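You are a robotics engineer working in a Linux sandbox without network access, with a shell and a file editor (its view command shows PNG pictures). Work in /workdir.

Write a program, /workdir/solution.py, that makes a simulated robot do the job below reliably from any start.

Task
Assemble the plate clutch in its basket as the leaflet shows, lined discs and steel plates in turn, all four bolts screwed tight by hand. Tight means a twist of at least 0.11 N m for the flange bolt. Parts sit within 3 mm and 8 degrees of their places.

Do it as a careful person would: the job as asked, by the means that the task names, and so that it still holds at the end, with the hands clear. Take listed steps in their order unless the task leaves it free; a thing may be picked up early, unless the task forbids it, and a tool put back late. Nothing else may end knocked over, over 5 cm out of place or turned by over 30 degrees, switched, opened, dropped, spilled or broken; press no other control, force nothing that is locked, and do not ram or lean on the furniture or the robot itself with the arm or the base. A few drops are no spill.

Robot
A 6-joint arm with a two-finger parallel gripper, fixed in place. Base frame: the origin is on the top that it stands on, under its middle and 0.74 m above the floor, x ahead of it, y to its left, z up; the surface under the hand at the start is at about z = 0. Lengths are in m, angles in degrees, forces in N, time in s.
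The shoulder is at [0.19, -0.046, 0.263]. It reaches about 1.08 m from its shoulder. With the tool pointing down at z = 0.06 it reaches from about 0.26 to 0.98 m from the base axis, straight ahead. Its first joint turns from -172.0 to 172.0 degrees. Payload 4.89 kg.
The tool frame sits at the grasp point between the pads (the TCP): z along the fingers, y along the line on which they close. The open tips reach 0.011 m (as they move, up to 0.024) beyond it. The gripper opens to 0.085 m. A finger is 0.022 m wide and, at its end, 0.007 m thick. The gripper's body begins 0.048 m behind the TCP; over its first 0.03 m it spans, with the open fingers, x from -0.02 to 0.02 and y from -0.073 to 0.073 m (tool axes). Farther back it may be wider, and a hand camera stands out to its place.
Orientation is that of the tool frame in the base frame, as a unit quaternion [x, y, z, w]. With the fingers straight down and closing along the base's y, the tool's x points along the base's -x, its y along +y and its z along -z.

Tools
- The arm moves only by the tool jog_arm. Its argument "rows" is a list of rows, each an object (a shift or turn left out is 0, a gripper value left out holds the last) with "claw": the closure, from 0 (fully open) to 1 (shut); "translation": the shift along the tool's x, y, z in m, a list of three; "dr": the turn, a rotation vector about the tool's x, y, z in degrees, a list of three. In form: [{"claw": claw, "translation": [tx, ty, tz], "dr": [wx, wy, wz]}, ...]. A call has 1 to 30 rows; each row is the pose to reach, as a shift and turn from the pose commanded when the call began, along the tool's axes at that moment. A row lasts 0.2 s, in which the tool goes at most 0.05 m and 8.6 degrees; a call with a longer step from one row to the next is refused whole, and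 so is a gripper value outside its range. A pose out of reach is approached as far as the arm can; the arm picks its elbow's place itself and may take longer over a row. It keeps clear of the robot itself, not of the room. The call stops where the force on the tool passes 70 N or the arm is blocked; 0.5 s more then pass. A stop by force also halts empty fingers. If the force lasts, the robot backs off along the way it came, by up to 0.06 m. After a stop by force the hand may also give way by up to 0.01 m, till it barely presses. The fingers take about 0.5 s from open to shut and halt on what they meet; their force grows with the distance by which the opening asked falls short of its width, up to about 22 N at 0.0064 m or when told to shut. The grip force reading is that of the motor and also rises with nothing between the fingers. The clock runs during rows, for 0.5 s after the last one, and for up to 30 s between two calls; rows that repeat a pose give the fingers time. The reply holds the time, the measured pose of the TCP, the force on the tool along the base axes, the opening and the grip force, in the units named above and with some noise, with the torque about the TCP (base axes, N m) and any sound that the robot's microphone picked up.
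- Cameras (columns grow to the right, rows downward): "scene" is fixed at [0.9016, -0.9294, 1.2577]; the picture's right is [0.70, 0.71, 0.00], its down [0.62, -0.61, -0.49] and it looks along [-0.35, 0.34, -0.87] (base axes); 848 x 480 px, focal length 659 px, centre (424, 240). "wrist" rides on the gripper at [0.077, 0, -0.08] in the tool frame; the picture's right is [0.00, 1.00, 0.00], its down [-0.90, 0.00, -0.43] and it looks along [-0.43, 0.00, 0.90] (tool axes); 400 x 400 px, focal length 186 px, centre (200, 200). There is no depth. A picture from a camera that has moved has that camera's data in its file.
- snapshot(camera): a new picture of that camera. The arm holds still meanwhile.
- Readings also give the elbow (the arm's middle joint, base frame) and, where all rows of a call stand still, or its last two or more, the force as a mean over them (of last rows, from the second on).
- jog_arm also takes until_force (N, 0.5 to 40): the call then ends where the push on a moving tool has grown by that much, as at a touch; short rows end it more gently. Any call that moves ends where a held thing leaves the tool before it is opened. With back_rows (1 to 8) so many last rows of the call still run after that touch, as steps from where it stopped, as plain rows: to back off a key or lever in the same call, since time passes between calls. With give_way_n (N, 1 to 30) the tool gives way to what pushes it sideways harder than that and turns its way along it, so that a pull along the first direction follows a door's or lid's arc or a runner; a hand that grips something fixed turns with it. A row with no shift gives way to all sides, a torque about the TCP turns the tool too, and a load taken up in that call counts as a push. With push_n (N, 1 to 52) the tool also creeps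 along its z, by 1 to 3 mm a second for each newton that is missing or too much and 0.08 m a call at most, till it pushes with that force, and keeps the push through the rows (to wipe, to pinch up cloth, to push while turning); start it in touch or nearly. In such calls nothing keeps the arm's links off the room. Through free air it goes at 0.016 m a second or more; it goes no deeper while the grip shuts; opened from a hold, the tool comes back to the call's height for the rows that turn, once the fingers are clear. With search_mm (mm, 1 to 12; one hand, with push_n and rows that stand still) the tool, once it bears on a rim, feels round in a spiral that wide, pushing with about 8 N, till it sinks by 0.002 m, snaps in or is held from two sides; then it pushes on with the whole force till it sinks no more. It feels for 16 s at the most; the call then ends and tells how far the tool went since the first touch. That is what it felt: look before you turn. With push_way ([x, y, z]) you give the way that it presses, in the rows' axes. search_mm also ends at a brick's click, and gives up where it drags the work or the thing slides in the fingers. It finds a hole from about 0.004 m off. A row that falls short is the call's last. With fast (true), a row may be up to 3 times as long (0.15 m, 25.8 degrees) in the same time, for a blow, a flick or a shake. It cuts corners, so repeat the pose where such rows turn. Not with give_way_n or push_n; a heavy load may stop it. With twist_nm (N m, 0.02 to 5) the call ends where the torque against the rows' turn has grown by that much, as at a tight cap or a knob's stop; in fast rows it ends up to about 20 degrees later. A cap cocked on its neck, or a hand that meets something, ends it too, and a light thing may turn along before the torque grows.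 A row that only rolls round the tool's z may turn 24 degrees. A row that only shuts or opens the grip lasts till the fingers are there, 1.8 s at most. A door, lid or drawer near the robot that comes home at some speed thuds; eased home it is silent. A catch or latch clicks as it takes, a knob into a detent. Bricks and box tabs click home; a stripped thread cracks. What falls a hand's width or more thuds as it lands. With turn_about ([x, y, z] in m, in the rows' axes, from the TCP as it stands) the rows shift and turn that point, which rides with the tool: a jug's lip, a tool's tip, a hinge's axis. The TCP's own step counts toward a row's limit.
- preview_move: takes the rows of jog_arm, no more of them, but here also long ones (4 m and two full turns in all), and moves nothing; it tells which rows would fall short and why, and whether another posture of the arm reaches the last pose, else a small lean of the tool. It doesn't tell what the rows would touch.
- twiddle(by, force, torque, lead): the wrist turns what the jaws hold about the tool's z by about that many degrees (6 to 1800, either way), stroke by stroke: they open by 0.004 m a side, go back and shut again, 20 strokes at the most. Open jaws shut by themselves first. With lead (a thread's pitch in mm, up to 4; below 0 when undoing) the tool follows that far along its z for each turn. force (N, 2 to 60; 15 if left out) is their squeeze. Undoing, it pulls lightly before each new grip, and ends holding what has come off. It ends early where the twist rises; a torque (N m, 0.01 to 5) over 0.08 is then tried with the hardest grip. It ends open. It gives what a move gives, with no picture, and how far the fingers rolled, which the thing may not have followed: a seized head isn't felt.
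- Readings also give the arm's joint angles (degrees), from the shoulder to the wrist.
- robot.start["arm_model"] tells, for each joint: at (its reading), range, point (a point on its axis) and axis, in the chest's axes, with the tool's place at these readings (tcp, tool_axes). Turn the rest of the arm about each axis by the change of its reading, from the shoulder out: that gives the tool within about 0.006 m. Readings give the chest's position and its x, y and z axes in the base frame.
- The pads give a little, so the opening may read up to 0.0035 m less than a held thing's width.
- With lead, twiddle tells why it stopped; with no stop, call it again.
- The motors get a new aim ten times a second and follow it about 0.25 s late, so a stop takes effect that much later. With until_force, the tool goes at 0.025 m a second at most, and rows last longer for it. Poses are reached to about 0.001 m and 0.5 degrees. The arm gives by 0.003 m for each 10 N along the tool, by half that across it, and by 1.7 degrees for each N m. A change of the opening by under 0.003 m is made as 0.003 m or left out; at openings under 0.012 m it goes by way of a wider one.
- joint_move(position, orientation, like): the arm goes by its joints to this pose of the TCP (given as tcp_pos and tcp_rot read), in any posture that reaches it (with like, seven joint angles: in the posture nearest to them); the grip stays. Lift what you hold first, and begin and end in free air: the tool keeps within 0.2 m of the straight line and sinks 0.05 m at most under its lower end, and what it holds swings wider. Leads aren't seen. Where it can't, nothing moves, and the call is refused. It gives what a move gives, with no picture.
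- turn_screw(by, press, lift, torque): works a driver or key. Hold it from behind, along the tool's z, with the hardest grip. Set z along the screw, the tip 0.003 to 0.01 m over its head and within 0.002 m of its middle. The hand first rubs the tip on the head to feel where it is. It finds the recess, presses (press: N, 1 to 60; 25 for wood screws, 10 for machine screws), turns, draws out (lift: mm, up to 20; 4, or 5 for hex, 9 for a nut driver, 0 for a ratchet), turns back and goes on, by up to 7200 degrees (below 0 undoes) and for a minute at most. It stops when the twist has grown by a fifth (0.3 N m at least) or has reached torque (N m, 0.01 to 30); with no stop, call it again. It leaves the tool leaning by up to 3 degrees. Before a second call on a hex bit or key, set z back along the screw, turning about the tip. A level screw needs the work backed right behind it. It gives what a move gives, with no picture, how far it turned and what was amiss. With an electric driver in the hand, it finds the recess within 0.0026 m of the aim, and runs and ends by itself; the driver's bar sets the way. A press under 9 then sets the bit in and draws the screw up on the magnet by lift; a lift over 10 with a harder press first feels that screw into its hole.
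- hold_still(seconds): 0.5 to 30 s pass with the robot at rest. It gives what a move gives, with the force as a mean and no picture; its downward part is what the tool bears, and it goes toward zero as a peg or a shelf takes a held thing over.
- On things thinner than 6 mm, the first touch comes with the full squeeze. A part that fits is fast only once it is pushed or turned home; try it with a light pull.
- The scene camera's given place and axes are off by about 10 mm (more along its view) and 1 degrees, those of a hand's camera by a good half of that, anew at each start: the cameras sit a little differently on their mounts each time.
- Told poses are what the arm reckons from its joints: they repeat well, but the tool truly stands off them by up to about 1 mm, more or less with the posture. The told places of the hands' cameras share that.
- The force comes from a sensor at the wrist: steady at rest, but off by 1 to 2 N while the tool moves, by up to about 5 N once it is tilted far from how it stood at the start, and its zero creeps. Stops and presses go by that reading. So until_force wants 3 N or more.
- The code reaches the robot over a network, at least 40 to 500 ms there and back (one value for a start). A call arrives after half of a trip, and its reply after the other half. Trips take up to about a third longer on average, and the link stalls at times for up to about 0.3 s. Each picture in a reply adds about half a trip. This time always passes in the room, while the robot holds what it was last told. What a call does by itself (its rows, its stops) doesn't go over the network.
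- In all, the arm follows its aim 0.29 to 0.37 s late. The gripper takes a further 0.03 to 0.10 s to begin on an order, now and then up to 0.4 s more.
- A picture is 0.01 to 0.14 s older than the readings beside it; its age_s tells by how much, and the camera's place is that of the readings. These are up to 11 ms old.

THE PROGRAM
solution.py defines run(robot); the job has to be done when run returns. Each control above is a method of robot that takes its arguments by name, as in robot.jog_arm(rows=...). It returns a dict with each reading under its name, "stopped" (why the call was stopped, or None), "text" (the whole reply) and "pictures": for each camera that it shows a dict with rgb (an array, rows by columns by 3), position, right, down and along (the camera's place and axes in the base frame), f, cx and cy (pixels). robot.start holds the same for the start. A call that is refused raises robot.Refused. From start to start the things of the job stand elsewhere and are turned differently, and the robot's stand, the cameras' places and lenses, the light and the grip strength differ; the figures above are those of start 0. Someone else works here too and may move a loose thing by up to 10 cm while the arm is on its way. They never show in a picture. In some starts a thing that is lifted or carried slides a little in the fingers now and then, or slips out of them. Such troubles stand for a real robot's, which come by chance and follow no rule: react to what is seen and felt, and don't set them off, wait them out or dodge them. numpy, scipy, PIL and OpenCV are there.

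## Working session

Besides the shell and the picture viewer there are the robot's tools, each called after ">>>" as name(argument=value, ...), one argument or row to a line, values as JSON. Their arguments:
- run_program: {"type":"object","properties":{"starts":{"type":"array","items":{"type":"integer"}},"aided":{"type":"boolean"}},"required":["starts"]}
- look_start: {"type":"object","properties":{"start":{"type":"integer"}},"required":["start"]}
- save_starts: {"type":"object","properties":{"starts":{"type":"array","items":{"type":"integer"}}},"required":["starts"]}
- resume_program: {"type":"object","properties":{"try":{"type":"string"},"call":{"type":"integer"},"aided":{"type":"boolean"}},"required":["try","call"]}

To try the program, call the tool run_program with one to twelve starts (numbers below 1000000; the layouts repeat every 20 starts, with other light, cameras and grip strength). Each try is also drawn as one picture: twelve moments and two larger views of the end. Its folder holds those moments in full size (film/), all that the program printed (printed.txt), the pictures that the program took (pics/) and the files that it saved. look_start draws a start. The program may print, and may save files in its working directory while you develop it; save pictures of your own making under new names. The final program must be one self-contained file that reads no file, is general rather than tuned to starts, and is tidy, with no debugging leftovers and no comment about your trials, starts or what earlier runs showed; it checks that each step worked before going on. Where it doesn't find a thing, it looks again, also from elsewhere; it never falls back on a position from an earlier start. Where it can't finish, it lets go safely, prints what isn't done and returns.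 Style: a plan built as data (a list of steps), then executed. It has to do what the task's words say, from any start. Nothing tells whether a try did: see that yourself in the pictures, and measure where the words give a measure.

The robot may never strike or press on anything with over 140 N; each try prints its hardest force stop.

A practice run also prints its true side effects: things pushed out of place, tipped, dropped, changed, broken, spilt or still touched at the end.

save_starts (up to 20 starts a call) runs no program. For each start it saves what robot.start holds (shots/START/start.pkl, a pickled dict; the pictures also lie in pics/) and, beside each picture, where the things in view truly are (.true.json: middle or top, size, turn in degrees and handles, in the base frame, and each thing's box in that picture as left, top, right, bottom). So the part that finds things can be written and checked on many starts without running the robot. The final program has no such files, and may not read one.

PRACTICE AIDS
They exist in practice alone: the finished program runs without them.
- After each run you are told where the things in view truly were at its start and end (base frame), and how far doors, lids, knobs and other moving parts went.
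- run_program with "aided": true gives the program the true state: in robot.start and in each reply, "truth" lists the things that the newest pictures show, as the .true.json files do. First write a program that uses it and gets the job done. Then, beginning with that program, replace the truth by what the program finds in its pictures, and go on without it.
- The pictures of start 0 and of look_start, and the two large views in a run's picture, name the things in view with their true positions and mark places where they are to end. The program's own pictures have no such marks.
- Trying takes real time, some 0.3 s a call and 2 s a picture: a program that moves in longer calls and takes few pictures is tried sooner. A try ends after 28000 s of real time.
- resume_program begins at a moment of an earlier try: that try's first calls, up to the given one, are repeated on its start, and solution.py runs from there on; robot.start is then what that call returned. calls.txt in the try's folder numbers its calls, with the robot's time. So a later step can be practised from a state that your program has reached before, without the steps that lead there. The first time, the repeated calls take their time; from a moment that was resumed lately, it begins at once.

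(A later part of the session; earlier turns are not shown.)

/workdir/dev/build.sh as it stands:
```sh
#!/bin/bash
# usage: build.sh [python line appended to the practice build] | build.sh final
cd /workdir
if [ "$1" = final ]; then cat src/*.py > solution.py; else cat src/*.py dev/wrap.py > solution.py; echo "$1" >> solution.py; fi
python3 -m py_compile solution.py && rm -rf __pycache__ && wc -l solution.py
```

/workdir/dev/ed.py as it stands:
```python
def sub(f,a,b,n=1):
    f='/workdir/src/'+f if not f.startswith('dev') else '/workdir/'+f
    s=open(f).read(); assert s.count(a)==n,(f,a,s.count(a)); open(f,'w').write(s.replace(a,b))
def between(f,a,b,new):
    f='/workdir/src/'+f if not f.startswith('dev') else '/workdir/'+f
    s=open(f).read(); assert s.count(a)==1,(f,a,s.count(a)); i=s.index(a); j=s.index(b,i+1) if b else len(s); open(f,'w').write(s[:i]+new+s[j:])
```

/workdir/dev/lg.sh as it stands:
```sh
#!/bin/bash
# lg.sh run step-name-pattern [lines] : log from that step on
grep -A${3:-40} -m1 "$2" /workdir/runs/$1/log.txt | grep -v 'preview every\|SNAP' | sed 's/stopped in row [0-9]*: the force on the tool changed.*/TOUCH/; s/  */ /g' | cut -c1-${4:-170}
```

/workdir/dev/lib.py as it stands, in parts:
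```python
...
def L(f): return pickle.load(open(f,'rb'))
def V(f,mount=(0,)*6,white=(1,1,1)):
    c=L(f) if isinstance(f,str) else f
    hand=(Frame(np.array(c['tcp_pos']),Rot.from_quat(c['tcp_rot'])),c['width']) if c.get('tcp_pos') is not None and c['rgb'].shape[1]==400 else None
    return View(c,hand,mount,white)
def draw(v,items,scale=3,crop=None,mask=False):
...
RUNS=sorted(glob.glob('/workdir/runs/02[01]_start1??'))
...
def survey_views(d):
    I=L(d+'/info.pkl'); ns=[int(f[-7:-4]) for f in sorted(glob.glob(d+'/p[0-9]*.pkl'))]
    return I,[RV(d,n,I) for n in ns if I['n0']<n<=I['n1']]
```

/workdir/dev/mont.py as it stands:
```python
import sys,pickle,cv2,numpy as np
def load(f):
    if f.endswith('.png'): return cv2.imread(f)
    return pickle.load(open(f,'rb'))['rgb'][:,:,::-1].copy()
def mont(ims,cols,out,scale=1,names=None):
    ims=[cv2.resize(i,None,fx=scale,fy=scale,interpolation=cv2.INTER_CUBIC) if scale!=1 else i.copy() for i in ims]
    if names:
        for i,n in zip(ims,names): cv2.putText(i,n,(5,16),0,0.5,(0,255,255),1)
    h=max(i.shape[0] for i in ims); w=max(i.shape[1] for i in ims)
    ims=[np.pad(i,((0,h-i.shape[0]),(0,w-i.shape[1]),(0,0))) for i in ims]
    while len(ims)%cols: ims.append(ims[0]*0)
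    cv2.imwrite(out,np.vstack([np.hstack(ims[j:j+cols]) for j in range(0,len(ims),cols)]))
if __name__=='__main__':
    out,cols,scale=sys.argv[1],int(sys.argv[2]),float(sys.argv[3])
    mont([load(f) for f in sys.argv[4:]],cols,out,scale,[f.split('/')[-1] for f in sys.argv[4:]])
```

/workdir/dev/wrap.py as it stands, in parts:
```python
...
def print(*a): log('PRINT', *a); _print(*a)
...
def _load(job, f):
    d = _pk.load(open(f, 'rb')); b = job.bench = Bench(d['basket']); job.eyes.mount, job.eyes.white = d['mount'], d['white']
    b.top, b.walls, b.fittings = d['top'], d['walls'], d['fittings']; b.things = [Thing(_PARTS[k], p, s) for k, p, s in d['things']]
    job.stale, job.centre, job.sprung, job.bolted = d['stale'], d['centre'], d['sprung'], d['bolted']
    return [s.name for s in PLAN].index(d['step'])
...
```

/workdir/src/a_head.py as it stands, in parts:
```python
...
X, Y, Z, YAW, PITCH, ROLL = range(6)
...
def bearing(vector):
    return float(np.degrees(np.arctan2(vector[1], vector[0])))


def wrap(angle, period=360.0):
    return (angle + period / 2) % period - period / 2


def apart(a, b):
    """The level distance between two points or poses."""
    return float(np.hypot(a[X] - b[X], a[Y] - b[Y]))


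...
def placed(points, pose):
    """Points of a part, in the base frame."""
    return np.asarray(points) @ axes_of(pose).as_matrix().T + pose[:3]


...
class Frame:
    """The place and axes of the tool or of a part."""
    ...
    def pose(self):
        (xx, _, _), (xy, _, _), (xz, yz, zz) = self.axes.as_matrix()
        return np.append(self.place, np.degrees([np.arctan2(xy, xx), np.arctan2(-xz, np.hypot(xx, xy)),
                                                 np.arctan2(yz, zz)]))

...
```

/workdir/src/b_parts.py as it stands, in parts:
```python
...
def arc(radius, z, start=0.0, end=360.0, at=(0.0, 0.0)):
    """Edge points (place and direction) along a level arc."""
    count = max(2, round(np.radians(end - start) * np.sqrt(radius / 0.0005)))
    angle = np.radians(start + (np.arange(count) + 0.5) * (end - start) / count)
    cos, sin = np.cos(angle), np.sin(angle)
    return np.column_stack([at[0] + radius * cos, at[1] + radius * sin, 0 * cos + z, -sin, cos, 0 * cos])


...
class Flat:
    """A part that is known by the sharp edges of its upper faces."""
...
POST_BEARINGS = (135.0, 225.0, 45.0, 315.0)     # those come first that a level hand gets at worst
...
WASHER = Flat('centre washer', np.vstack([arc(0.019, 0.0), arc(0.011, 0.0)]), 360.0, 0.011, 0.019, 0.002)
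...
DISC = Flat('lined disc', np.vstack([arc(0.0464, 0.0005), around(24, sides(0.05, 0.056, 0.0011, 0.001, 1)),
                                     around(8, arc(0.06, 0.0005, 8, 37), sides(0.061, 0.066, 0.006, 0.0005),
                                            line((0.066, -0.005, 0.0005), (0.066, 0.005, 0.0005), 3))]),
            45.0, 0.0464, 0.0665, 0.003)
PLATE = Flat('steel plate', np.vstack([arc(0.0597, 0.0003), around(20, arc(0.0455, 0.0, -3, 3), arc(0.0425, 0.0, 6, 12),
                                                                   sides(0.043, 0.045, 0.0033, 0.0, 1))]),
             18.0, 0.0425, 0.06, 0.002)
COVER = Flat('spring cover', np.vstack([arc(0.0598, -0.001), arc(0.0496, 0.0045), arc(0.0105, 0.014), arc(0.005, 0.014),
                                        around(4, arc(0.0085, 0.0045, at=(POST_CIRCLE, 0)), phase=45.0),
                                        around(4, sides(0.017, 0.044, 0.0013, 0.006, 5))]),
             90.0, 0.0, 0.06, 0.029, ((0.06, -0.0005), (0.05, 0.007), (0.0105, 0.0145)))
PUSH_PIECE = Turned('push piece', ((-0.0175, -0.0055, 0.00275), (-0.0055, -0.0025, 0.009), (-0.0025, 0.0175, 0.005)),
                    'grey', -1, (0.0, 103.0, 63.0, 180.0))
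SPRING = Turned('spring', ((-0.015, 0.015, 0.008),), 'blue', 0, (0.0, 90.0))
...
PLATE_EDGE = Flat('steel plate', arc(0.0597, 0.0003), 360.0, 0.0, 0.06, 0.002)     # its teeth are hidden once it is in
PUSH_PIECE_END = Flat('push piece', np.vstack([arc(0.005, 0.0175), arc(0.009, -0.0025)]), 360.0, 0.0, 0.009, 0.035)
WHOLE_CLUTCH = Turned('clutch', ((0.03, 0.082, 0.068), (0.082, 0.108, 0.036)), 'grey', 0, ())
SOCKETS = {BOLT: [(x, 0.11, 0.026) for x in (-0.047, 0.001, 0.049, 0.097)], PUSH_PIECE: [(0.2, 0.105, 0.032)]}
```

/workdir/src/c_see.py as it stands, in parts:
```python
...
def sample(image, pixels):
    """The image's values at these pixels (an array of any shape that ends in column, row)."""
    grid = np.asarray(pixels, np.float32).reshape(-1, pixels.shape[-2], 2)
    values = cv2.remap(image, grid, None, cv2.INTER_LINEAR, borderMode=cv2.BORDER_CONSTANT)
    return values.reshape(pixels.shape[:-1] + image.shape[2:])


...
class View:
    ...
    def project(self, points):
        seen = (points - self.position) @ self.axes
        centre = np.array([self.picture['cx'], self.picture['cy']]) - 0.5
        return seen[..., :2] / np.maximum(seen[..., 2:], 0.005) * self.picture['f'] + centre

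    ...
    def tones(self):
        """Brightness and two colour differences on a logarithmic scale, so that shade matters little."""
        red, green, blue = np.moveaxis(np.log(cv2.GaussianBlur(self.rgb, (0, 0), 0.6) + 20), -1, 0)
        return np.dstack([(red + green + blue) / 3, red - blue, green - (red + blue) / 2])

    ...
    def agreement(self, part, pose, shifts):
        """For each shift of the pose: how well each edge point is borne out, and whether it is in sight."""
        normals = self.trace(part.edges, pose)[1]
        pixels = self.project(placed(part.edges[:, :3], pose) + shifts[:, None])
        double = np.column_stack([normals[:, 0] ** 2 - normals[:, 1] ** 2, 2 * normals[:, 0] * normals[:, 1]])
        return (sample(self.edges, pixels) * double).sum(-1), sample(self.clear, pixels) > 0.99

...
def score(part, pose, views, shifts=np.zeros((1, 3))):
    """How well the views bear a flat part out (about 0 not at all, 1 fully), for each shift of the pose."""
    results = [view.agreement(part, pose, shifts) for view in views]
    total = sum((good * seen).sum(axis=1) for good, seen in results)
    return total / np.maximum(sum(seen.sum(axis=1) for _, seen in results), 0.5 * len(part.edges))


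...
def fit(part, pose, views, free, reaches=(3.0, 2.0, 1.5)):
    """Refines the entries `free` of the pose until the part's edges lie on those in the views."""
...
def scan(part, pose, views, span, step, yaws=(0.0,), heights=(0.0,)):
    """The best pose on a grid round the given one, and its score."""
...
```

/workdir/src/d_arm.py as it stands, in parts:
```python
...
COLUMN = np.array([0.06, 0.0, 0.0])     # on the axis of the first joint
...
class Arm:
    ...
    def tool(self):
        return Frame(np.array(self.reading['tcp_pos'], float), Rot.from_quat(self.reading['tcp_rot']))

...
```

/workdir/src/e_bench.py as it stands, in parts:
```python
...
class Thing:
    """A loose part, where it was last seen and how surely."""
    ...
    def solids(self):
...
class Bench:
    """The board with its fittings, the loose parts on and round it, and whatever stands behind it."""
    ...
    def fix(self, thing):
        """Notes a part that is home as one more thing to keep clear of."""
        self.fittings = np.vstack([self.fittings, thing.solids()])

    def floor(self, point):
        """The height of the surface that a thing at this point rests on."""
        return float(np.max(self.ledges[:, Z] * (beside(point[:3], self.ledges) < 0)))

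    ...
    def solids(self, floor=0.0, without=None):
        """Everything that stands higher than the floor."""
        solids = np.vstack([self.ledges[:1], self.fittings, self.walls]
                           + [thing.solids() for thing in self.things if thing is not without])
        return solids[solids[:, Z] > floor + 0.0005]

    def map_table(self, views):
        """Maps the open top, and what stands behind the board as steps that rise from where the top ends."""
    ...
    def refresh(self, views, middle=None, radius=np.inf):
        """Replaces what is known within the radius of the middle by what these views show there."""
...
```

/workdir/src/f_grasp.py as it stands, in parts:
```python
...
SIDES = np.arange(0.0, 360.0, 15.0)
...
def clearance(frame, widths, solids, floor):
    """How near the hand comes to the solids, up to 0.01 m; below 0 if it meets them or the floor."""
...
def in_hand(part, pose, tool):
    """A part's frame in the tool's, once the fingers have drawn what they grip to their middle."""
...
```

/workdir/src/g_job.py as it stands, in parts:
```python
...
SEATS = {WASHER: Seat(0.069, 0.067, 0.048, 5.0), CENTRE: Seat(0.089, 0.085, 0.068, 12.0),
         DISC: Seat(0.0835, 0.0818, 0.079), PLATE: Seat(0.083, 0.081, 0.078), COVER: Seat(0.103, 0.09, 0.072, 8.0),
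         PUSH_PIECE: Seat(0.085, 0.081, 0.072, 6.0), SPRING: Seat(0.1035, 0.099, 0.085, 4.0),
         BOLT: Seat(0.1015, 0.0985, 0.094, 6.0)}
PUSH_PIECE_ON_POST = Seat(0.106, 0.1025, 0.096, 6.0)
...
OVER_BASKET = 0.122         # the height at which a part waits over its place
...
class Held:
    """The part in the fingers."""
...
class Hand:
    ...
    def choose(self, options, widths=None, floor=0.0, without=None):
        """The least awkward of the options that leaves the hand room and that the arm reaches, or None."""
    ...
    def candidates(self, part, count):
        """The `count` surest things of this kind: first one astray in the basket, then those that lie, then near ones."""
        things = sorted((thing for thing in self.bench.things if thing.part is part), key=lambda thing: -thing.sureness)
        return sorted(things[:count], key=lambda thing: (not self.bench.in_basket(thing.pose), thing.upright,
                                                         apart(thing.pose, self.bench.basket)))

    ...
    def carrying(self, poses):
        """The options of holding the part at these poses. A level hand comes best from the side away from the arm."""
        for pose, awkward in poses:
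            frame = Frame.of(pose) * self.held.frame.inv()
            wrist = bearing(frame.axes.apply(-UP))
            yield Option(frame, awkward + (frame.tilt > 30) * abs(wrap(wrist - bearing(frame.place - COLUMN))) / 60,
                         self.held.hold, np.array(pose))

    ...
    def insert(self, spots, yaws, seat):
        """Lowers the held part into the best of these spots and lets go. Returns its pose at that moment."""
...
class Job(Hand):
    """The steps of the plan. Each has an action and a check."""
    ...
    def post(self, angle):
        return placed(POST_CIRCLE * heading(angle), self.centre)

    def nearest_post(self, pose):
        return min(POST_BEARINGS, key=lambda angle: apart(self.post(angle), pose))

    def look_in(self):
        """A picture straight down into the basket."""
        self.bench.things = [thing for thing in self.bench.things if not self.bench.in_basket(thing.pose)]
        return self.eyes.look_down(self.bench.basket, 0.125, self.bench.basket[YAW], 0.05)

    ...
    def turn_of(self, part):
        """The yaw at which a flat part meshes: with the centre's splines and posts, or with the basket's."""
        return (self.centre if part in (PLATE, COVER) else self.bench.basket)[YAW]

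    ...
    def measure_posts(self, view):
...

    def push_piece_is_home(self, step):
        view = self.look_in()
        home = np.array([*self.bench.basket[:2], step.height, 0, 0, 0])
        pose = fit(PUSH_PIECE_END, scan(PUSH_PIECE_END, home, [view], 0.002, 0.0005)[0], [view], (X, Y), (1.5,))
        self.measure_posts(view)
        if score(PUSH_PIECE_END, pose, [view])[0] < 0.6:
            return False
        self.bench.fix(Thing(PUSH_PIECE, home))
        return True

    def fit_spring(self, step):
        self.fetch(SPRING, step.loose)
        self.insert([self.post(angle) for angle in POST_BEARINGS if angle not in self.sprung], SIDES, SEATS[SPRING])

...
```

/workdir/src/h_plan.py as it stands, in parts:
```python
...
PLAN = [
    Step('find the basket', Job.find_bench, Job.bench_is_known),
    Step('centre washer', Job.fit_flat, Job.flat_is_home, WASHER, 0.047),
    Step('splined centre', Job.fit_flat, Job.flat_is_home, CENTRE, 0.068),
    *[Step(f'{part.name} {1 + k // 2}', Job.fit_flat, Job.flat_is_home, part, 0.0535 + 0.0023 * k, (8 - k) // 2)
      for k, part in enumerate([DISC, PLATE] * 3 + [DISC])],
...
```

```bash
cd /workdir && cat > dev/t7.py <<'EOF'
from lib import *
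import time
class FakeRobot:
    def __init__(s,b):
        f=Frame.tool([b[0],b[1],0.165],0); j1=bearing(f.place-COLUMN)-np.degrees(np.arcsin(0.133/apart(f.place,COLUMN)))
        s.start=dict(tcp_pos=f.place,tcp_rot=f.axes.as_quat(),width=0.05); s.start['joint angles']=[0]*6+[wrap(j1+180)]
    def preview_move(s,rows): return dict(text='')
def ins(j,spots,yaws,seat):
    held=j.held; flat=isinstance(held.part,Flat)
    heights = (OVER_BASKET,) if flat else np.linspace(seat.let_go, seat.caught - 0.0015, 4)
    p=j.choose(j.carrying(([*spot[:2], z, yaw, 0, 0], (z - heights[0]) / 0.006 + 0.1 * rank) for rank, spot in enumerate(spots) for z in heights for yaw in yaws),(held.hold.width, held.hold.after), 0.082 if flat else 0.0)
    return p,' -> '+(f'p{j.nearest_post(p.pose):.0f} z{p.pose[Z]*1000:.0f} s{wrap(p.frame.side):.0f} l{p.frame.tilt:.0f} r{1000*clearance(p.frame,(held.hold.after,),j.bench.solids(),0):.1f}' if p else 'NONE')
def fetch(j,part,n):
    b=j.bench
    for g,t in product((fitting_grasps,shifting_grasps),j.candidates(part,n)):
        fl=b.floor(t.pose); o=j.choose(g(t,fl),floor=fl,without=t)
        if o: break
    else: return None,f'{part.name} NONE'
    room=clearance(o.frame,(o.hold.before,o.hold.width),b.solids(fl,t),fl)*1000
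    b.things.remove(t); j.held=Held(part,in_hand(part,t.pose,o.frame),o.hold,o.frame)
    return g is fitting_grasps,f'{part.name[:4]}{"" if isinstance(part,Flat) or t.upright else " lying%.0f"%t.pose[PITCH]}{" SHIFT" if g is shifting_grasps else ""} s{wrap(o.frame.side):.0f} l{o.frame.tilt:.0f} r{room:.0f}'
for d in [RUNS[int(a)] for a in sys.argv[1:]]:
    I,vs=survey_views(d); j=Job(FakeRobot(I['basket'])); b=j.bench=Bench(I['basket']); b.map_table(vs); b.refresh(vs); j.centre=b.basket+[0,0,0.068,0,0,0]
    out=[]; T0=time.time()
    for st in PLAN[1:]:
        ok,s=fetch(j,st.part,st.loose); part=st.part
        if ok:
            if isinstance(part,Flat):
                p,r=ins(j,[b.basket],SIDES if part is WASHER else j.turn_of(part)+np.arange(0,360,part.period),SEATS[part]); s+=r
                if part is COVER: b.fix(Thing(COVER,j.centre*[1,1,0,1,0,0]+[0,0,0.073,0,0,0]))
            elif part is PUSH_PIECE:
                if j.held.frame.tilt>45:
                    p,r=ins(j,[j.post(a) for a in POST_BEARINGS],SIDES,PUSH_PIECE_ON_POST); s+=r
                    b.things.append(Thing(part,p.pose)); s+=' ; '+fetch(j,part,1)[1]
                p,r=ins(j,[b.basket],SIDES,SEATS[part]); s+=r; b.fix(Thing(part,b.basket+[0,0,0.073,0,0,0]))
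            else:
                done=j.sprung if part is SPRING else j.bolted
                p,r=ins(j,[j.post(a) for a in POST_BEARINGS if a not in done],SIDES,SEATS[part]); s+=r
                if p: a=j.nearest_post(p.pose); done.add(a); b.fix(Thing(part,np.array([*j.post(a)[:2],st.height,0,0,0])))
        if not(ok and part in (DISC,PLATE) and 'NONE' not in s): out.append(s)
    print(d[-3:],'%.0fs'%(time.time()-T0),*out,sep=' | ')
EOF
python3 dev/t7.py 0 1 2 3 4 > /tmp/a.txt 2>&1 & python3 dev/t7.py 5 6 7 8 9 > /tmp/b.txt 2>&1; wait; cat /tmp/a.txt /tmp/b.txt
```

```text
117 | 1s | cent s0 l0 r4 -> p135 z122 s0 l0 r10.0 | spli s-4 l0 r10 -> p135 z122 s0 l0 r10.0 | stee SHIFT s-15 l0 r9 | stee SHIFT s-15 l20 r8 | push s0 l0 r10 -> p135 z72 s0 l0 r3.0 | spri s0 l0 r10 -> p135 z122 s0 l0 r10.0 | spri s0 l0 r10 -> p135 z89 s-30 l0 r4.9 | spri s-30 l0 r5 -> p225 z89 s30 l0 r4.9 | spri s0 l0 r5 -> p45 z89 s30 l0 r4.9 | spri s0 l0 r6 -> p315 z89 s-30 l0 r4.9 | flan s45 l0 r8 -> p135 z94 s0 l0 r8.1 | flan s0 l0 r8 -> p225 z94 s0 l0 r8.1 | flan s0 l0 r9 -> p45 z94 s0 l0 r8.1 | flan s0 l0 r10 -> p315 z94 s0 l0 r8.1
100 | 2s | cent s-0 l0 r10 -> p135 z122 s0 l0 r10.0 | spli s2 l0 r10 -> p135 z122 s-0 l0 r10.0 | stee SHIFT s-0 l0 r3 | push s0 l0 r10 -> p135 z72 s0 l0 r3.0 | spri s2 l0 r10 -> p135 z122 s-0 l0 r10.0 | spri s30 l0 r4 -> p135 z89 s-30 l0 r4.9 | spri s-30 l0 r5 -> p225 z89 s30 l0 r4.9 | spri s0 l0 r5 -> p45 z89 s30 l0 r4.9 | spri s0 l0 r7 -> p315 z89 s-30 l0 r4.9 | flan lying100 s-89 l15 r10 -> p135 z94 s135 l85 r4.4 | flan s-45 l0 r7 -> p225 z94 s0 l0 r8.1 | flan s0 l0 r8 -> p45 z94 s0 l0 r8.1 | flan s0 l0 r9 -> p315 z94 s0 l0 r8.1
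101 | 2s | cent s-0 l0 r10 -> p135 z122 s0 l0 r10.0 | spli s1 l0 r10 -> p135 z122 s-0 l0 r10.0 | stee SHIFT s75 l0 r10 | push s0 l0 r10 -> p135 z72 s0 l0 r3.1 | spri s1 l0 r10 -> p135 z122 s-0 l0 r10.0 | spri s30 l0 r4 -> p135 z89 s-30 l0 r4.9 | spri s0 l0 r4 -> p225 z89 s30 l0 r4.9 | spri s0 l0 r5 -> p45 z89 s30 l0 r4.9 | spri s0 l0 r4 -> p315 z89 s-30 l0 r4.9 | flan lying105 s-5 l15 r3 -> p225 z94 s120 l90 r7.6 | flan s-45 l0 r7 -> p135 z94 s0 l0 r8.1 | flan s0 l0 r9 -> p45 z94 s0 l0 r8.1 | flan lying106 SHIFT s-9 l0 r10
102 | 1s | cent s0 l0 r10 -> p135 z122 s0 l0 r10.0 | spli s1 l0 r10 -> p135 z122 s0 l0 r10.0 | stee SHIFT s60 l0 r4 | push s0 l0 r10 -> p135 z72 s0 l0 r3.0 | spri s-0 l0 r10 -> p135 z122 s0 l0 r10.0 | spri s30 l0 r4 -> p135 z89 s-30 l0 r4.9 | spri s-30 l0 r5 -> p225 z89 s30 l0 r4.9 | spri s0 l0 r5 -> p45 z89 s30 l0 r4.9 | spri s0 l0 r5 -> p315 z89 s-30 l0 r4.9 | flan s45 l0 r8 -> p135 z94 s0 l0 r8.1 | flan s0 l0 r8 -> p225 z94 s0 l0 r8.1 | flan lying104 SHIFT s-7 l0 r10 | flan lying101 SHIFT s12 l0 r10
103 | 1s | cent s-0 l0 r10 -> p135 z122 s0 l0 r10.0 | spli s-1 l0 r10 -> p135 z122 s-0 l0 r10.0 | stee SHIFT s75 l0 r10 | push s0 l0 r10 -> p135 z72 s0 l0 r2.9 | spri s-0 l0 r10 -> p135 z122 s-0 l0 r10.0 | spri s45 l0 r5 -> p135 z89 s-30 l0 r4.8 | spri s0 l0 r4 -> p225 z89 s30 l0 r5.0 | spri s0 l0 r5 -> p45 z89 s30 l0 r5.0 | spri s60 l0 r7 -> p315 z89 s-30 l0 r4.8 | flan lying101 s27 l15 r10 -> p225 z94 s120 l86 r8.3 | flan lying67 s43 l0 r2 -> p135 z94 s120 l67 r3.9 | flan s0 l0 r3 -> p45 z94 s0 l0 r8.1 | flan s0 l0 r9 -> p315 z94 s0 l0 r8.1
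108 | 1s | cent s0 l0 r7 -> p135 z122 s0 l0 r10.0 | spli s0 l0 r10 -> p135 z122 s0 l0 r10.0 | stee SHIFT s-15 l0 r10 | push s0 l0 r10 -> p135 z72 s0 l0 r3.1 | spri s-0 l0 r10 -> p135 z122 s0 l0 r10.0 | spri s45 l0 r5 -> p135 z89 s-30 l0 r4.9 | spri s0 l0 r5 -> p225 z89 s30 l0 r4.9 | spri s0 l0 r5 -> p45 z89 s30 l0 r4.9 | spri s0 l0 r3 -> p315 z89 s-30 l0 r4.9 | flan lying102 s75 l15 r10 -> p225 z94 s120 l87 r8.2 | flan s0 l0 r9 -> p135 z94 s0 l0 r8.1 | flan lying102 SHIFT s-88 l0 r3 | flan lying103 SHIFT s3 l0 r7
110 | 1s | cent s-0 l0 r10 -> p135 z122 s0 l0 r10.0 | spli s2 l0 r10 -> p135 z122 s-0 l0 r10.0 | stee SHIFT s75 l0 r10 | push s0 l0 r10 -> p135 z72 s0 l0 r3.1 | spri s0 l0 r10 -> p135 z122 s-0 l0 r10.0 | spri lying92 s1 l8 r10 -> p315 z89 s120 l80 r2.8 | spri s0 l0 r5 -> p135 z89 s-30 l0 r4.9 | spri s0 l0 r6 -> p225 z89 s30 l0 r4.9 | spri s0 l0 r10 -> p45 z89 s30 l0 r4.9 | flan s0 l0 r9 -> p135 z94 s0 l0 r8.1 | flan s0 l0 r10 -> p225 z94 s0 l0 r8.1 | flan lying105 SHIFT s65 l15 r2 | flan lying105 SHIFT s-28 l0 r7
112 | 1s | cent s-30 l0 r6 -> p135 z122 s0 l0 r10.0 | spli s1 l0 r10 -> p135 z122 s-0 l0 r10.0 | stee SHIFT s75 l0 r10 | push s75 l0 r3 -> p135 z72 s0 l0 r3.0 | spri s-1 l0 r10 -> p135 z122 s-0 l0 r10.0 | spri s30 l0 r4 -> p135 z89 s-30 l0 r4.8 | spri s0 l0 r5 -> p225 z89 s30 l0 r4.9 | spri s0 l0 r5 -> p45 z89 s30 l0 r4.9 | spri s0 l0 r10 -> p315 z89 s-30 l0 r4.8 | flan s-45 l0 r7 -> p135 z94 s0 l0 r8.1 | flan s0 l0 r8 -> p225 z94 s0 l0 r8.1 | flan s0 l0 r9 -> p45 z94 s0 l0 r8.1 | flan lying105 SHIFT s35 l0 r10
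116 | 2s | cent s-30 l0 r7 -> p135 z122 s0 l0 r10.0 | spli s1 l0 r10 -> p135 z122 s0 l0 r10.0 | stee SHIFT s60 l0 r4 | push s75 l0 r3 -> p135 z72 s0 l0 r3.0 | spri s1 l0 r10 -> p135 z122 s0 l0 r10.0 | spri s0 l0 r10 -> p135 z89 s-30 l0 r4.9 | spri s0 l0 r5 -> p225 z89 s30 l0 r4.8 | spri s0 l0 r5 -> p45 z89 s30 l0 r4.8 | spri s0 l0 r7 -> p315 z89 s-30 l0 r4.9 | flan lying105 s21 l15 r7 -> p225 z94 s120 l90 r7.5 | flan s45 l0 r8 -> p135 z94 s0 l0 r8.1 | flan s0 l0 r9 -> p45 z94 s0 l0 r8.1 | flan lying180 SHIFT s0 l15 r7
119 | 1s | cent s-0 l0 r10 -> p315 z122 s0 l0 r10.0 | spli s1 l0 r10 -> p315 z122 s-0 l0 r10.0 | stee SHIFT s-15 l0 r9 | stee SHIFT s-15 l20 r8 | push s0 l0 r7 -> p315 z72 s0 l0 r3.0 | spri s0 l0 r10 -> p315 z122 s-0 l0 r10.0 | spri s-30 l0 r4 -> p135 z89 s-30 l0 r4.8 | spri s0 l0 r5 -> p225 z89 s30 l0 r4.9 | spri s0 l0 r5 -> p45 z89 s30 l0 r4.9 | spri s0 l0 r5 -> p315 z89 s-30 l0 r4.8 | flan lying103 s102 l15 r10 -> p225 z94 s105 l88 r8.1 | flan s0 l0 r3 -> p135 z94 s0 l0 r8.1 | flan s0 l0 r8 -> p45 z94 s0 l0 r8.1 | flan s0 l0 r9 -> p315 z94 s0 l0 r8.1
```

```bash
cd /workdir && python3 - <<'EOF'
exec(open('dev/ed.py').read())
sub('dev/wrap.py',"b.top, b.walls, b.fittings = d['top'], d['walls'], d['fittings'];","b.top, b.walls, b.fittings = d['top'], d['walls'], b.fittings if d['step']=='push piece' else d['fittings'];")
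EOF
grep '#### STEP push' runs/026_start100/log.txt; dev/build.sh "RESUME='/workdir/runs/026_start100/state10.pkl'"; ls runs/026_start100 | grep -v '^p[0-9]' | tr '\n' ' '
```

```text
#### STEP push piece 206
1792 solution.py
calls.txt film film.png log.txt pics printed.txt solution.py state01.pkl state02.pkl state03.pkl state04.pkl state05.pkl state06.pkl state07.pkl state08.pkl state09.pkl state10.pkl 
```

>>> resume_program(
  try="026_start100",
  call=206,
  aided=true,
)

```text
start 100: the program ran to its end; ended at 615 s after 141 calls; force stops 0; side effects: none; picture: runs/027_start100/film.png
truly, at the start (base frame, m): centre washer middle [0.547, -0.33, 0.021], turned 90.0 degrees; splined centre middle [0.517, -0.435, 0.032], turned 90.0 degrees; lined disc middle [0.337, -0.576, 0.026], turned 90.0 degrees; toothed steel plate middle [0.337, -0.154, 0.025], turned 90.0 degrees; lined disc middle [0.337, -0.72, 0.026], turned 90.0 degrees; toothed steel plate middle [0.337, -0.01, 0.025], turned 90.0 degrees; lined disc middle [0.507, -0.576, 0.026], turned 90.0 degrees; toothed steel plate middle [0.507, -0.154, 0.025], turned 90.0 degrees; lined disc middle [0.507, -0.72, 0.026], turned 90.0 degrees; push piece middle [0.591, -0.274, 0.03], turned -41.0 degrees; spring cover middle [0.507, -0.01, 0.027], turned 90.0 degrees; blue spring middle [0.424, -0.475, 0.027], turned 90.0 degrees; blue spring middle [0.376, -0.475, 0.027], turned 90.0 degrees; blue spring middle [0.328, -0.475, 0.027], turned 90.0 degrees; blue spring middle [0.262, -0.474, 0.027], turned -6.0 degrees; flange bolt middle [0.466, -0.286, 0.022], turned -96.0 degrees
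truly, at the end (base frame, m): splined centre middle [0.347, -0.365, 0.068], turned 90.0 degrees; toothed steel plate middle [0.348, -0.365, 0.065], turned 37.0 degrees; lined disc middle [0.347, -0.365, 0.067], turned 90.0 degrees; push piece middle [0.347, -0.365, 0.073], turned -42.0 degrees; spring cover middle [0.507, -0.01, 0.027], turned 90.0 degrees; blue spring middle [0.424, -0.475, 0.027], turned 90.0 degrees; blue spring middle [0.376, -0.475, 0.027], turned 90.0 degrees; blue spring middle [0.328, -0.475, 0.027], turned 90.0 degrees; blue spring middle [0.262, -0.474, 0.027], turned -6.0 degrees; flange bolt middle [0.461, -0.287, 0.022], turned -153.0 degrees; flange bolt middle [0.396, -0.255, 0.026], turned 90.0 degrees; flange bolt middle [0.348, -0.255, 0.026], turned 90.0 degrees; flange bolt middle [0.3, -0.255, 0.026], turned 90.0 degrees; plate clutch leaflet middle [0.112, -0.443, 0.133], turned 88.0 degrees; basket on its holder middle [0.347, -0.365, 0.046], turned 90.0 degrees; plate clutch board middle [0.422, -0.365, 0.014], turned 90.0 degrees
push piece: no push piece is to be seen
push piece: no push piece is to be seen
push piece: no push piece is to be seen
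push piece: no push piece is to be seen
push piece: no push piece is to be seen
LEFT ['push piece'] time 614.5
```

```bash
cd /workdir; dev/lg.sh 027_start100 'STEP push piece' 26 200; grep '^# check' runs/027_start100/log.txt | head -3
```

```text
#### STEP push piece 0
# take push piece [ 591.6 -274.1 29.5 0. 0. 0. ] awk 0.0 side 0 tilt 0 room 10.0
2 t361 1 [ 270.5 -366.1 164.9] s1 l0 j101 F [0.2, -0.2, -0.6] Tz 0.01 w49.9 g0
3 t365 13 [ 592. -275.2 86.9] s-0 l0 j140 F [0.0, -0.2, 0.5] Tz 0.03 w20.0 g0
# confirm [ 591.5 -274.1 29.5 0. 0. 0. ] err [ 0.5 -0.1 -0.5] yaw 41.0 tilt 0
5 t366 1 [ 591.6 -274.1 87.3] s-0 l0 j140 F [0.0, -0.3, 0.4] Tz 0.03 w20.0 g0
6 t368 7 until=4.0 [ 591.7 -274.3 53.2] s-0 l0 j140 F [0.0, -0.1, 0.0] Tz 0.02 w20.0 g0
7 t370 2 [ 591.7 -274.2 53.1] s0 l0 j140 F [0.1, 0.1, 0.1] Tz 0.04 w12.0 g0
8 t371 2 [ 591.6 -274.2 53.1] s0 l0 j140 F [0.3, 0.1, 0.0] Tz 0.03 w9.9 g18
9 t373 2 [ 591.7 -274.2 53.1] s0 l0 j140 F [0.2, 0.0, 0.1] Tz 0.03 w9.9 g18
10 t375 5 [ 591.2 -274.3 164.7] s0 l0 j140 F [-0.2, -0.4, -0.6] Tz -0.01 w9.9 g19
# insert push piece [ -0.1 -0. 23.6 180. -0.1 180. ]
12 t378 10 [ 347.5 -365.8 145.7] s0 l0 j111 F [0.3, -0.2, 0.1] Tz 0.04 w9.9 g18
# small held [ 347.4 -365.8 122.1 -179.8 0.1 0.1] err [0.4 0.2 0.1] yaw -138.8 tilt 0
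14 t380 7 until=3.0 [ 347.8 -365.9 111.4] s-0 l0 j112 F [0.0, -0.2, 0.1] Tz 0.03 w9.9 g18
15 t384 13 until=3.5 [ 347.8 -365.2 96.3] s-0 l0 j112 F [0.0, -0.2, 0.9] Tz 0.02 w9.9 g19
16 t386 2 [ 347.8 -365.1 96.2] s-0 l0 j112 F [0.0, -0.3, 0.2] Tz 0.04 w17.9 g0
17 t387 2 [ 348.3 -365.5 145. ] s-0 l0 j112 F [0.2, -0.6, -0.6] Tz 0.0 w17.9 g0
# inserted [ 347.5 -365.5 72.7 180. 0. 0. ]
18 t389 6 [ 271.1 -365.6 125.2] s0 l0 j101 F [-0.2, -0.3, -0.1] Tz 0.02 w49.9 g0
# centre [ 347.1 -365.1 68. -0.2 0. 0. ] err [ 0.1 -0.1 0. ] yaw -0.2 tilt 0
# check False [([0.347, -0.365, 0.073], 0)] []
# check False [([0.347, -0.365, 0.073], 0)] []
# check False [([0.347, -0.365, 0.073], 0)] []
# check False [([0.347, -0.365, 0.073], 0)] []
```

```bash
cd /workdir && cat > /tmp/x.py <<'EOF'
import sys; sys.path.insert(0,'/workdir/dev')
from lib import *
S=L('runs/026_start100/state10.pkl'); v=V('runs/027_start100/p019.pkl',S['mount'],S['white'])
home=np.array([*S['basket'][:2],0.073,0,0,0])
p=scan(PUSH_PIECE_END, home, [v], 0.002, 0.0005); print(p)
pose = fit(PUSH_PIECE_END, p[0], [v], (X, Y), (1.5,)); print(pose-home, score(PUSH_PIECE_END,pose,[v]))
print(v.agreement(PUSH_PIECE_END,pose,np.zeros((1,3)))[0].round(1))
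mont([draw(v,[(PUSH_PIECE_END,pose)],6,500),draw(v,[(Flat('x',arc(0.0001,0.0175),360,0,0,0),pose)],6,500)],'v/a.png') if False else cv2.imwrite('v/a.png',np.hstack([draw(v,[(PUSH_PIECE_END,pose)],6,500),draw(v,[(Flat('x',arc(0.0001,0.0175),360,0,0,0),pose)],6,500)]))
EOF
python3 /tmp/x.py
```

```text
(array([ 0.346 , -0.3665,  0.073 ,  0.    ,  0.    ,  0.    ]), 0.5055706218523457)
[-0.0015 -0.0011  0.      0.      0.      0.    ] [0.4906]
[[-0.3  0.7  0.8  0.9  0.9  0.5  0.   0.4  0.6 -0.6 -0.3  0.9  1.   0.4  0.2  0.2  0.6 -0.2  0.6  0.8  0.2  0.3  0.3  0.6  0.3  0.3  0.8 -0.1  0.9  0.9  0.5  0.3  0.1  0.8  0.9  0.4  0.   0.4  0.8
   1.   0.8  0.8  0.8  0.8  1.   0.5  0.7]]
```

View /workdir/v/a.png

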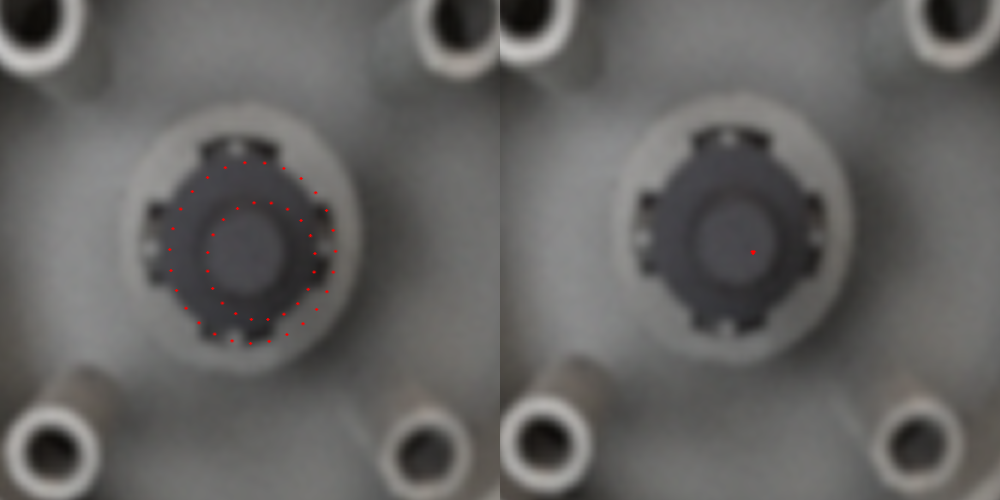

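```bash
cd /workdir && cat > /tmp/x.py <<'EOF'
import sys; sys.path.insert(0,'/workdir/dev')
from lib import *
ims=[]
def prof(v,b):
    return [round(float(np.median(sample(v.tones[...,0],v.project(placed(arc(r,z)[:,:3],b))))),2) for r,z in ((0.0015,0.0905),(0.004,0.0905),(0.0068,0.0705),(0.008,0.0705),(0.0118,0.0655),(0.02,0.055))]
for d,f in [('026_start100','027_start100/p019.pkl')]+[(f'026_start{s}',None) for s in (100,101,103,110,116)]:
    S=L(f'runs/{d}/state10.pkl')
    if f is None: f=d+'/'+sorted(x for x in os.listdir('runs/'+d) if x[0]=='p' and x[1].isdigit() and int(x[1:4])<=S['call'])[-1]
    v=V('runs/'+f,S['mount'],S['white']); print(f,prof(v,S['basket']))
    ims.append(draw(v,[(Flat('x',arc(0.0001,0.0175),360,0,0,0),S['basket']+[0,0,0.073,0,0,0])],4,300))
cv2.imwrite('v/a.png',np.vstack([np.hstack(ims[:3]),np.hstack(ims[3:])]))
EOF
python3 /tmp/x.py
```

```text
027_start100/p019.pkl [4.53, 4.38, 4.39, 4.41, 4.96, 4.82]
026_start100/p206.pkl [3.79, 5.08, 5.07, 4.93, 5.05, 4.8]
026_start101/p203.pkl [3.65, 5.2, 5.23, 5.05, 5.21, 4.96]
026_start103/p199.pkl [3.53, 5.05, 5.05, 4.9, 5.03, 4.8]
026_start110/p199.pkl [3.68, 4.96, 5.01, 4.85, 5.05, 4.9]
026_start116/p211.pkl [3.42, 5.06, 5.07, 4.85, 5.05, 4.77]
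```

View /workdir/v/a.png

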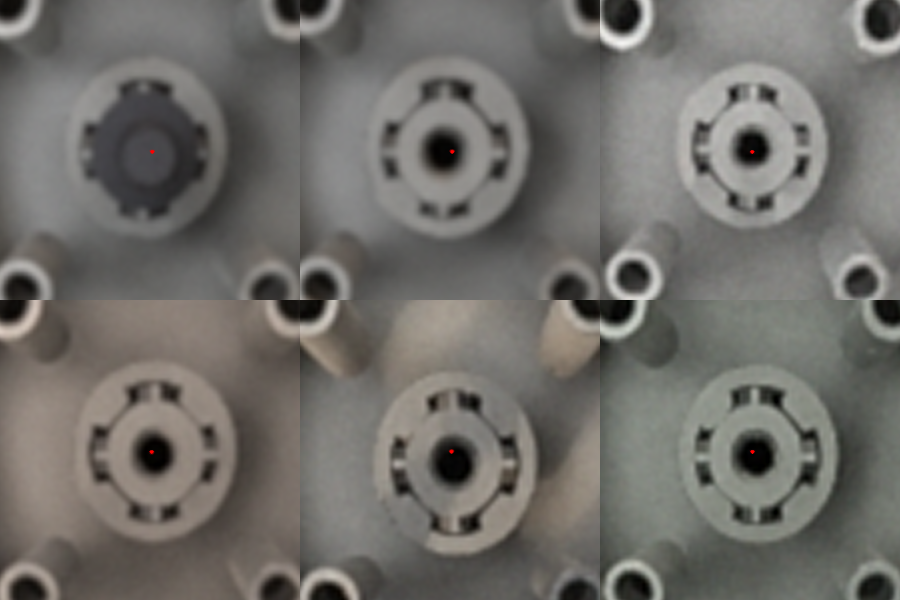

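```bash
cd /workdir && python3 - <<'EOF'
exec(open('dev/ed.py').read())
between('src/g_job.py',"    def push_piece_is_home(self, step):","    def fit_spring(self, step):",'''    def push_piece_is_home(self, step):
        """Its dark collar hides the shaft's bright end all round, and the centre's boss shows all round the collar."""
        view, basket = self.look_in(), self.bench.basket
        collar, boss = (sample(view.tones[..., 0], view.project(placed(arc(radius, z)[:, :3], basket)))
                        for radius, z in ((0.0065, 0.0705), (0.0122, 0.0655)))
        self.measure_posts(view)
        if np.percentile(collar, 85) > np.percentile(boss, 25) - 0.1:
            return False
        self.bench.fix(Thing(PUSH_PIECE, basket + [0, 0, step.height, 0, 0, 0]))
        return True

''')
sub('src/b_parts.py',"""PUSH_PIECE_END = Flat('push piece', np.vstack([arc(0.005, 0.0175), arc(0.009, -0.0025)]), 360.0, 0.0, 0.009, 0.035)
""","")
EOF
cat dev/ed.py; grep -n "def fit_spring" -B3 -A3 src/g_job.py; dev/build.sh "ATTEMPTS=2; RESUME='/workdir/runs/026_start100/state10.pkl'"
```

```text
def sub(f,a,b,n=1):
    f='/workdir/src/'+f if not f.startswith('dev') else '/workdir/'+f
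    s=open(f).read(); assert s.count(a)==n,(f,a,s.count(a)); open(f,'w').write(s.replace(a,b))
def between(f,a,b,new):
    f='/workdir/src/'+f if not f.startswith('dev') else '/workdir/'+f
    s=open(f).read(); assert s.count(a)==1,(f,a,s.count(a)); i=s.index(a); j=s.index(b,i+1) if b else len(s); open(f,'w').write(s[:i]+new+s[j:])
366-        self.bench.fix(Thing(PUSH_PIECE, home))
367-        return True
368-
369:    def fit_spring(self, step):
370-        self.fetch(SPRING, step.loose)
371-        self.insert([self.post(angle) for angle in POST_BEARINGS if angle not in self.sprung], SIDES, SEATS[SPRING])
372-
1792 solution.pyTraceback (most recent call last):
  File "<stdin>", line 2, in <module>
  File "<string>", line 6, in between
FileNotFoundError: [Errno 2] No such file or directory: '/workdir/src/src/g_job.py'
```

>>> resume_program(
  try="026_start100",
  call=206,
  aided=true,
)

```text
start 100: the program ran to its end; ended at 414 s after 33 calls; force stops 0; side effects: none; picture: runs/028_start100/film.png
truly, at the start (base frame, m): centre washer middle [0.547, -0.33, 0.021], turned 90.0 degrees; splined centre middle [0.517, -0.435, 0.032], turned 90.0 degrees; lined disc middle [0.337, -0.576, 0.026], turned 90.0 degrees; toothed steel plate middle [0.337, -0.154, 0.025], turned 90.0 degrees; lined disc middle [0.337, -0.72, 0.026], turned 90.0 degrees; toothed steel plate middle [0.337, -0.01, 0.025], turned 90.0 degrees; lined disc middle [0.507, -0.576, 0.026], turned 90.0 degrees; toothed steel plate middle [0.507, -0.154, 0.025], turned 90.0 degrees; lined disc middle [0.507, -0.72, 0.026], turned 90.0 degrees; push piece middle [0.591, -0.274, 0.03], turned -41.0 degrees; spring cover middle [0.507, -0.01, 0.027], turned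 90.0 degrees; blue spring middle [0.424, -0.475, 0.027], turned 90.0 degrees; blue spring middle [0.376, -0.475, 0.027], turned 90.0 degrees; blue spring middle [0.328, -0.475, 0.027], turned 90.0 degrees; blue spring middle [0.262, -0.474, 0.027], turned -6.0 degrees; flange bolt middle [0.466, -0.286, 0.022], turned -96.0 degrees
truly, at the end (base frame, m): splined centre middle [0.347, -0.365, 0.068], turned 90.0 degrees; toothed steel plate middle [0.348, -0.365, 0.065], turned 37.0 degrees; lined disc middle [0.347, -0.365, 0.067], turned 90.0 degrees; push piece middle [0.347, -0.365, 0.073], turned -40.0 degrees; spring cover middle [0.507, -0.01, 0.027], turned 90.0 degrees; blue spring middle [0.424, -0.475, 0.027], turned 90.0 degrees; blue spring middle [0.376, -0.475, 0.027], turned 90.0 degrees; blue spring middle [0.328, -0.475, 0.027], turned 90.0 degrees; blue spring middle [0.262, -0.474, 0.027], turned -6.0 degrees; flange bolt middle [0.461, -0.287, 0.022], turned -153.0 degrees; flange bolt middle [0.396, -0.255, 0.026], turned 90.0 degrees; flange bolt middle [0.348, -0.255, 0.026], turned 90.0 degrees; flange bolt middle [0.3, -0.255, 0.026], turned 90.0 degrees; plate clutch leaflet middle [0.112, -0.443, 0.133], turned 88.0 degrees; basket on its holder middle [0.347, -0.365, 0.046], turned 90.0 degrees; plate clutch board middle [0.422, -0.365, 0.014], turned 90.0 degrees
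push piece: no push piece is to be seen
LEFT ['push piece'] time 413.7
```

```bash
cd /workdir && python3 - <<'EOF'
exec(open('dev/ed.py').read())
between('g_job.py',"    def push_piece_is_home(self, step):","    def fit_spring(self, step):",'''    def push_piece_is_home(self, step):
        """Its dark collar hides the shaft's bright end all round, and the centre's boss shows all round the collar."""
        view, basket = self.look_in(), self.bench.basket
        collar, boss = (sample(view.tones[..., 0], view.project(placed(arc(radius, z)[:, :3], basket)))
                        for radius, z in ((0.0065, 0.0705), (0.0122, 0.0655)))
        self.measure_posts(view)
        if np.percentile(collar, 85) > np.percentile(boss, 25) - 0.1:
            return False
        self.bench.fix(Thing(PUSH_PIECE, basket + [0, 0, step.height, 0, 0, 0]))
        return True

''')
sub('b_parts.py',"""PUSH_PIECE_END = Flat('push piece', np.vstack([arc(0.005, 0.0175), arc(0.009, -0.0025)]), 360.0, 0.0, 0.009, 0.035)
""","")
EOF
dev/build.sh "ATTEMPTS=2; RESUME='/workdir/runs/026_start100/state10.pkl'"
```

```text
1792 solution.py
```

>>> resume_program(
  try="026_start100",
  call=206,
  aided=true,
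)

```text
start 100: the program ran to its end; ended at 654 s after 173 calls; force stops 0; side effects: none; picture: runs/029_start100/film.png
truly, at the start (base frame, m): centre washer middle [0.547, -0.33, 0.021], turned 90.0 degrees; splined centre middle [0.517, -0.435, 0.032], turned 90.0 degrees; lined disc middle [0.337, -0.576, 0.026], turned 90.0 degrees; toothed steel plate middle [0.337, -0.154, 0.025], turned 90.0 degrees; lined disc middle [0.337, -0.72, 0.026], turned 90.0 degrees; toothed steel plate middle [0.337, -0.01, 0.025], turned 90.0 degrees; lined disc middle [0.507, -0.576, 0.026], turned 90.0 degrees; toothed steel plate middle [0.507, -0.154, 0.025], turned 90.0 degrees; lined disc middle [0.507, -0.72, 0.026], turned 90.0 degrees; push piece middle [0.591, -0.274, 0.03], turned -41.0 degrees; spring cover middle [0.507, -0.01, 0.027], turned 90.0 degrees; blue spring middle [0.424, -0.475, 0.027], turned 90.0 degrees; blue spring middle [0.376, -0.475, 0.027], turned 90.0 degrees; blue spring middle [0.328, -0.475, 0.027], turned 90.0 degrees; blue spring middle [0.262, -0.474, 0.027], turned -6.0 degrees; flange bolt middle [0.466, -0.286, 0.022], turned -96.0 degrees
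truly, at the end (base frame, m): splined centre middle [0.347, -0.365, 0.068], turned 90.0 degrees; lined disc middle [0.347, -0.365, 0.067], turned 90.0 degrees; push piece middle [0.347, -0.365, 0.073], turned -41.0 degrees; spring cover middle [0.347, -0.365, 0.073], turned 89.0 degrees; blue spring middle [0.367, -0.347, 0.076], turned 121.0 degrees; blue spring middle [0.328, -0.385, 0.076], turned 152.0 degrees; blue spring middle [0.329, -0.346, 0.076], turned 28.0 degrees; blue spring middle [0.366, -0.384, 0.076], turned -41.0 degrees; flange bolt middle [0.461, -0.287, 0.022], turned -150.0 degrees; flange bolt middle [0.396, -0.255, 0.026], turned 90.0 degrees; flange bolt middle [0.348, -0.255, 0.026], turned 90.0 degrees; flange bolt middle [0.3, -0.255, 0.026], turned 90.0 degrees; plate clutch leaflet middle [0.112, -0.443, 0.133], turned 88.0 degrees; basket on its holder middle [0.347, -0.365, 0.046], turned 90.0 degrees; plate clutch board middle [0.422, -0.365, 0.014], turned 90.0 degrees
flange bolt 1: the fingers do not hold the flange bolt
flange bolt 1: the fingers do not hold the flange bolt
LEFT ['flange bolt 1'] time 653.4
```

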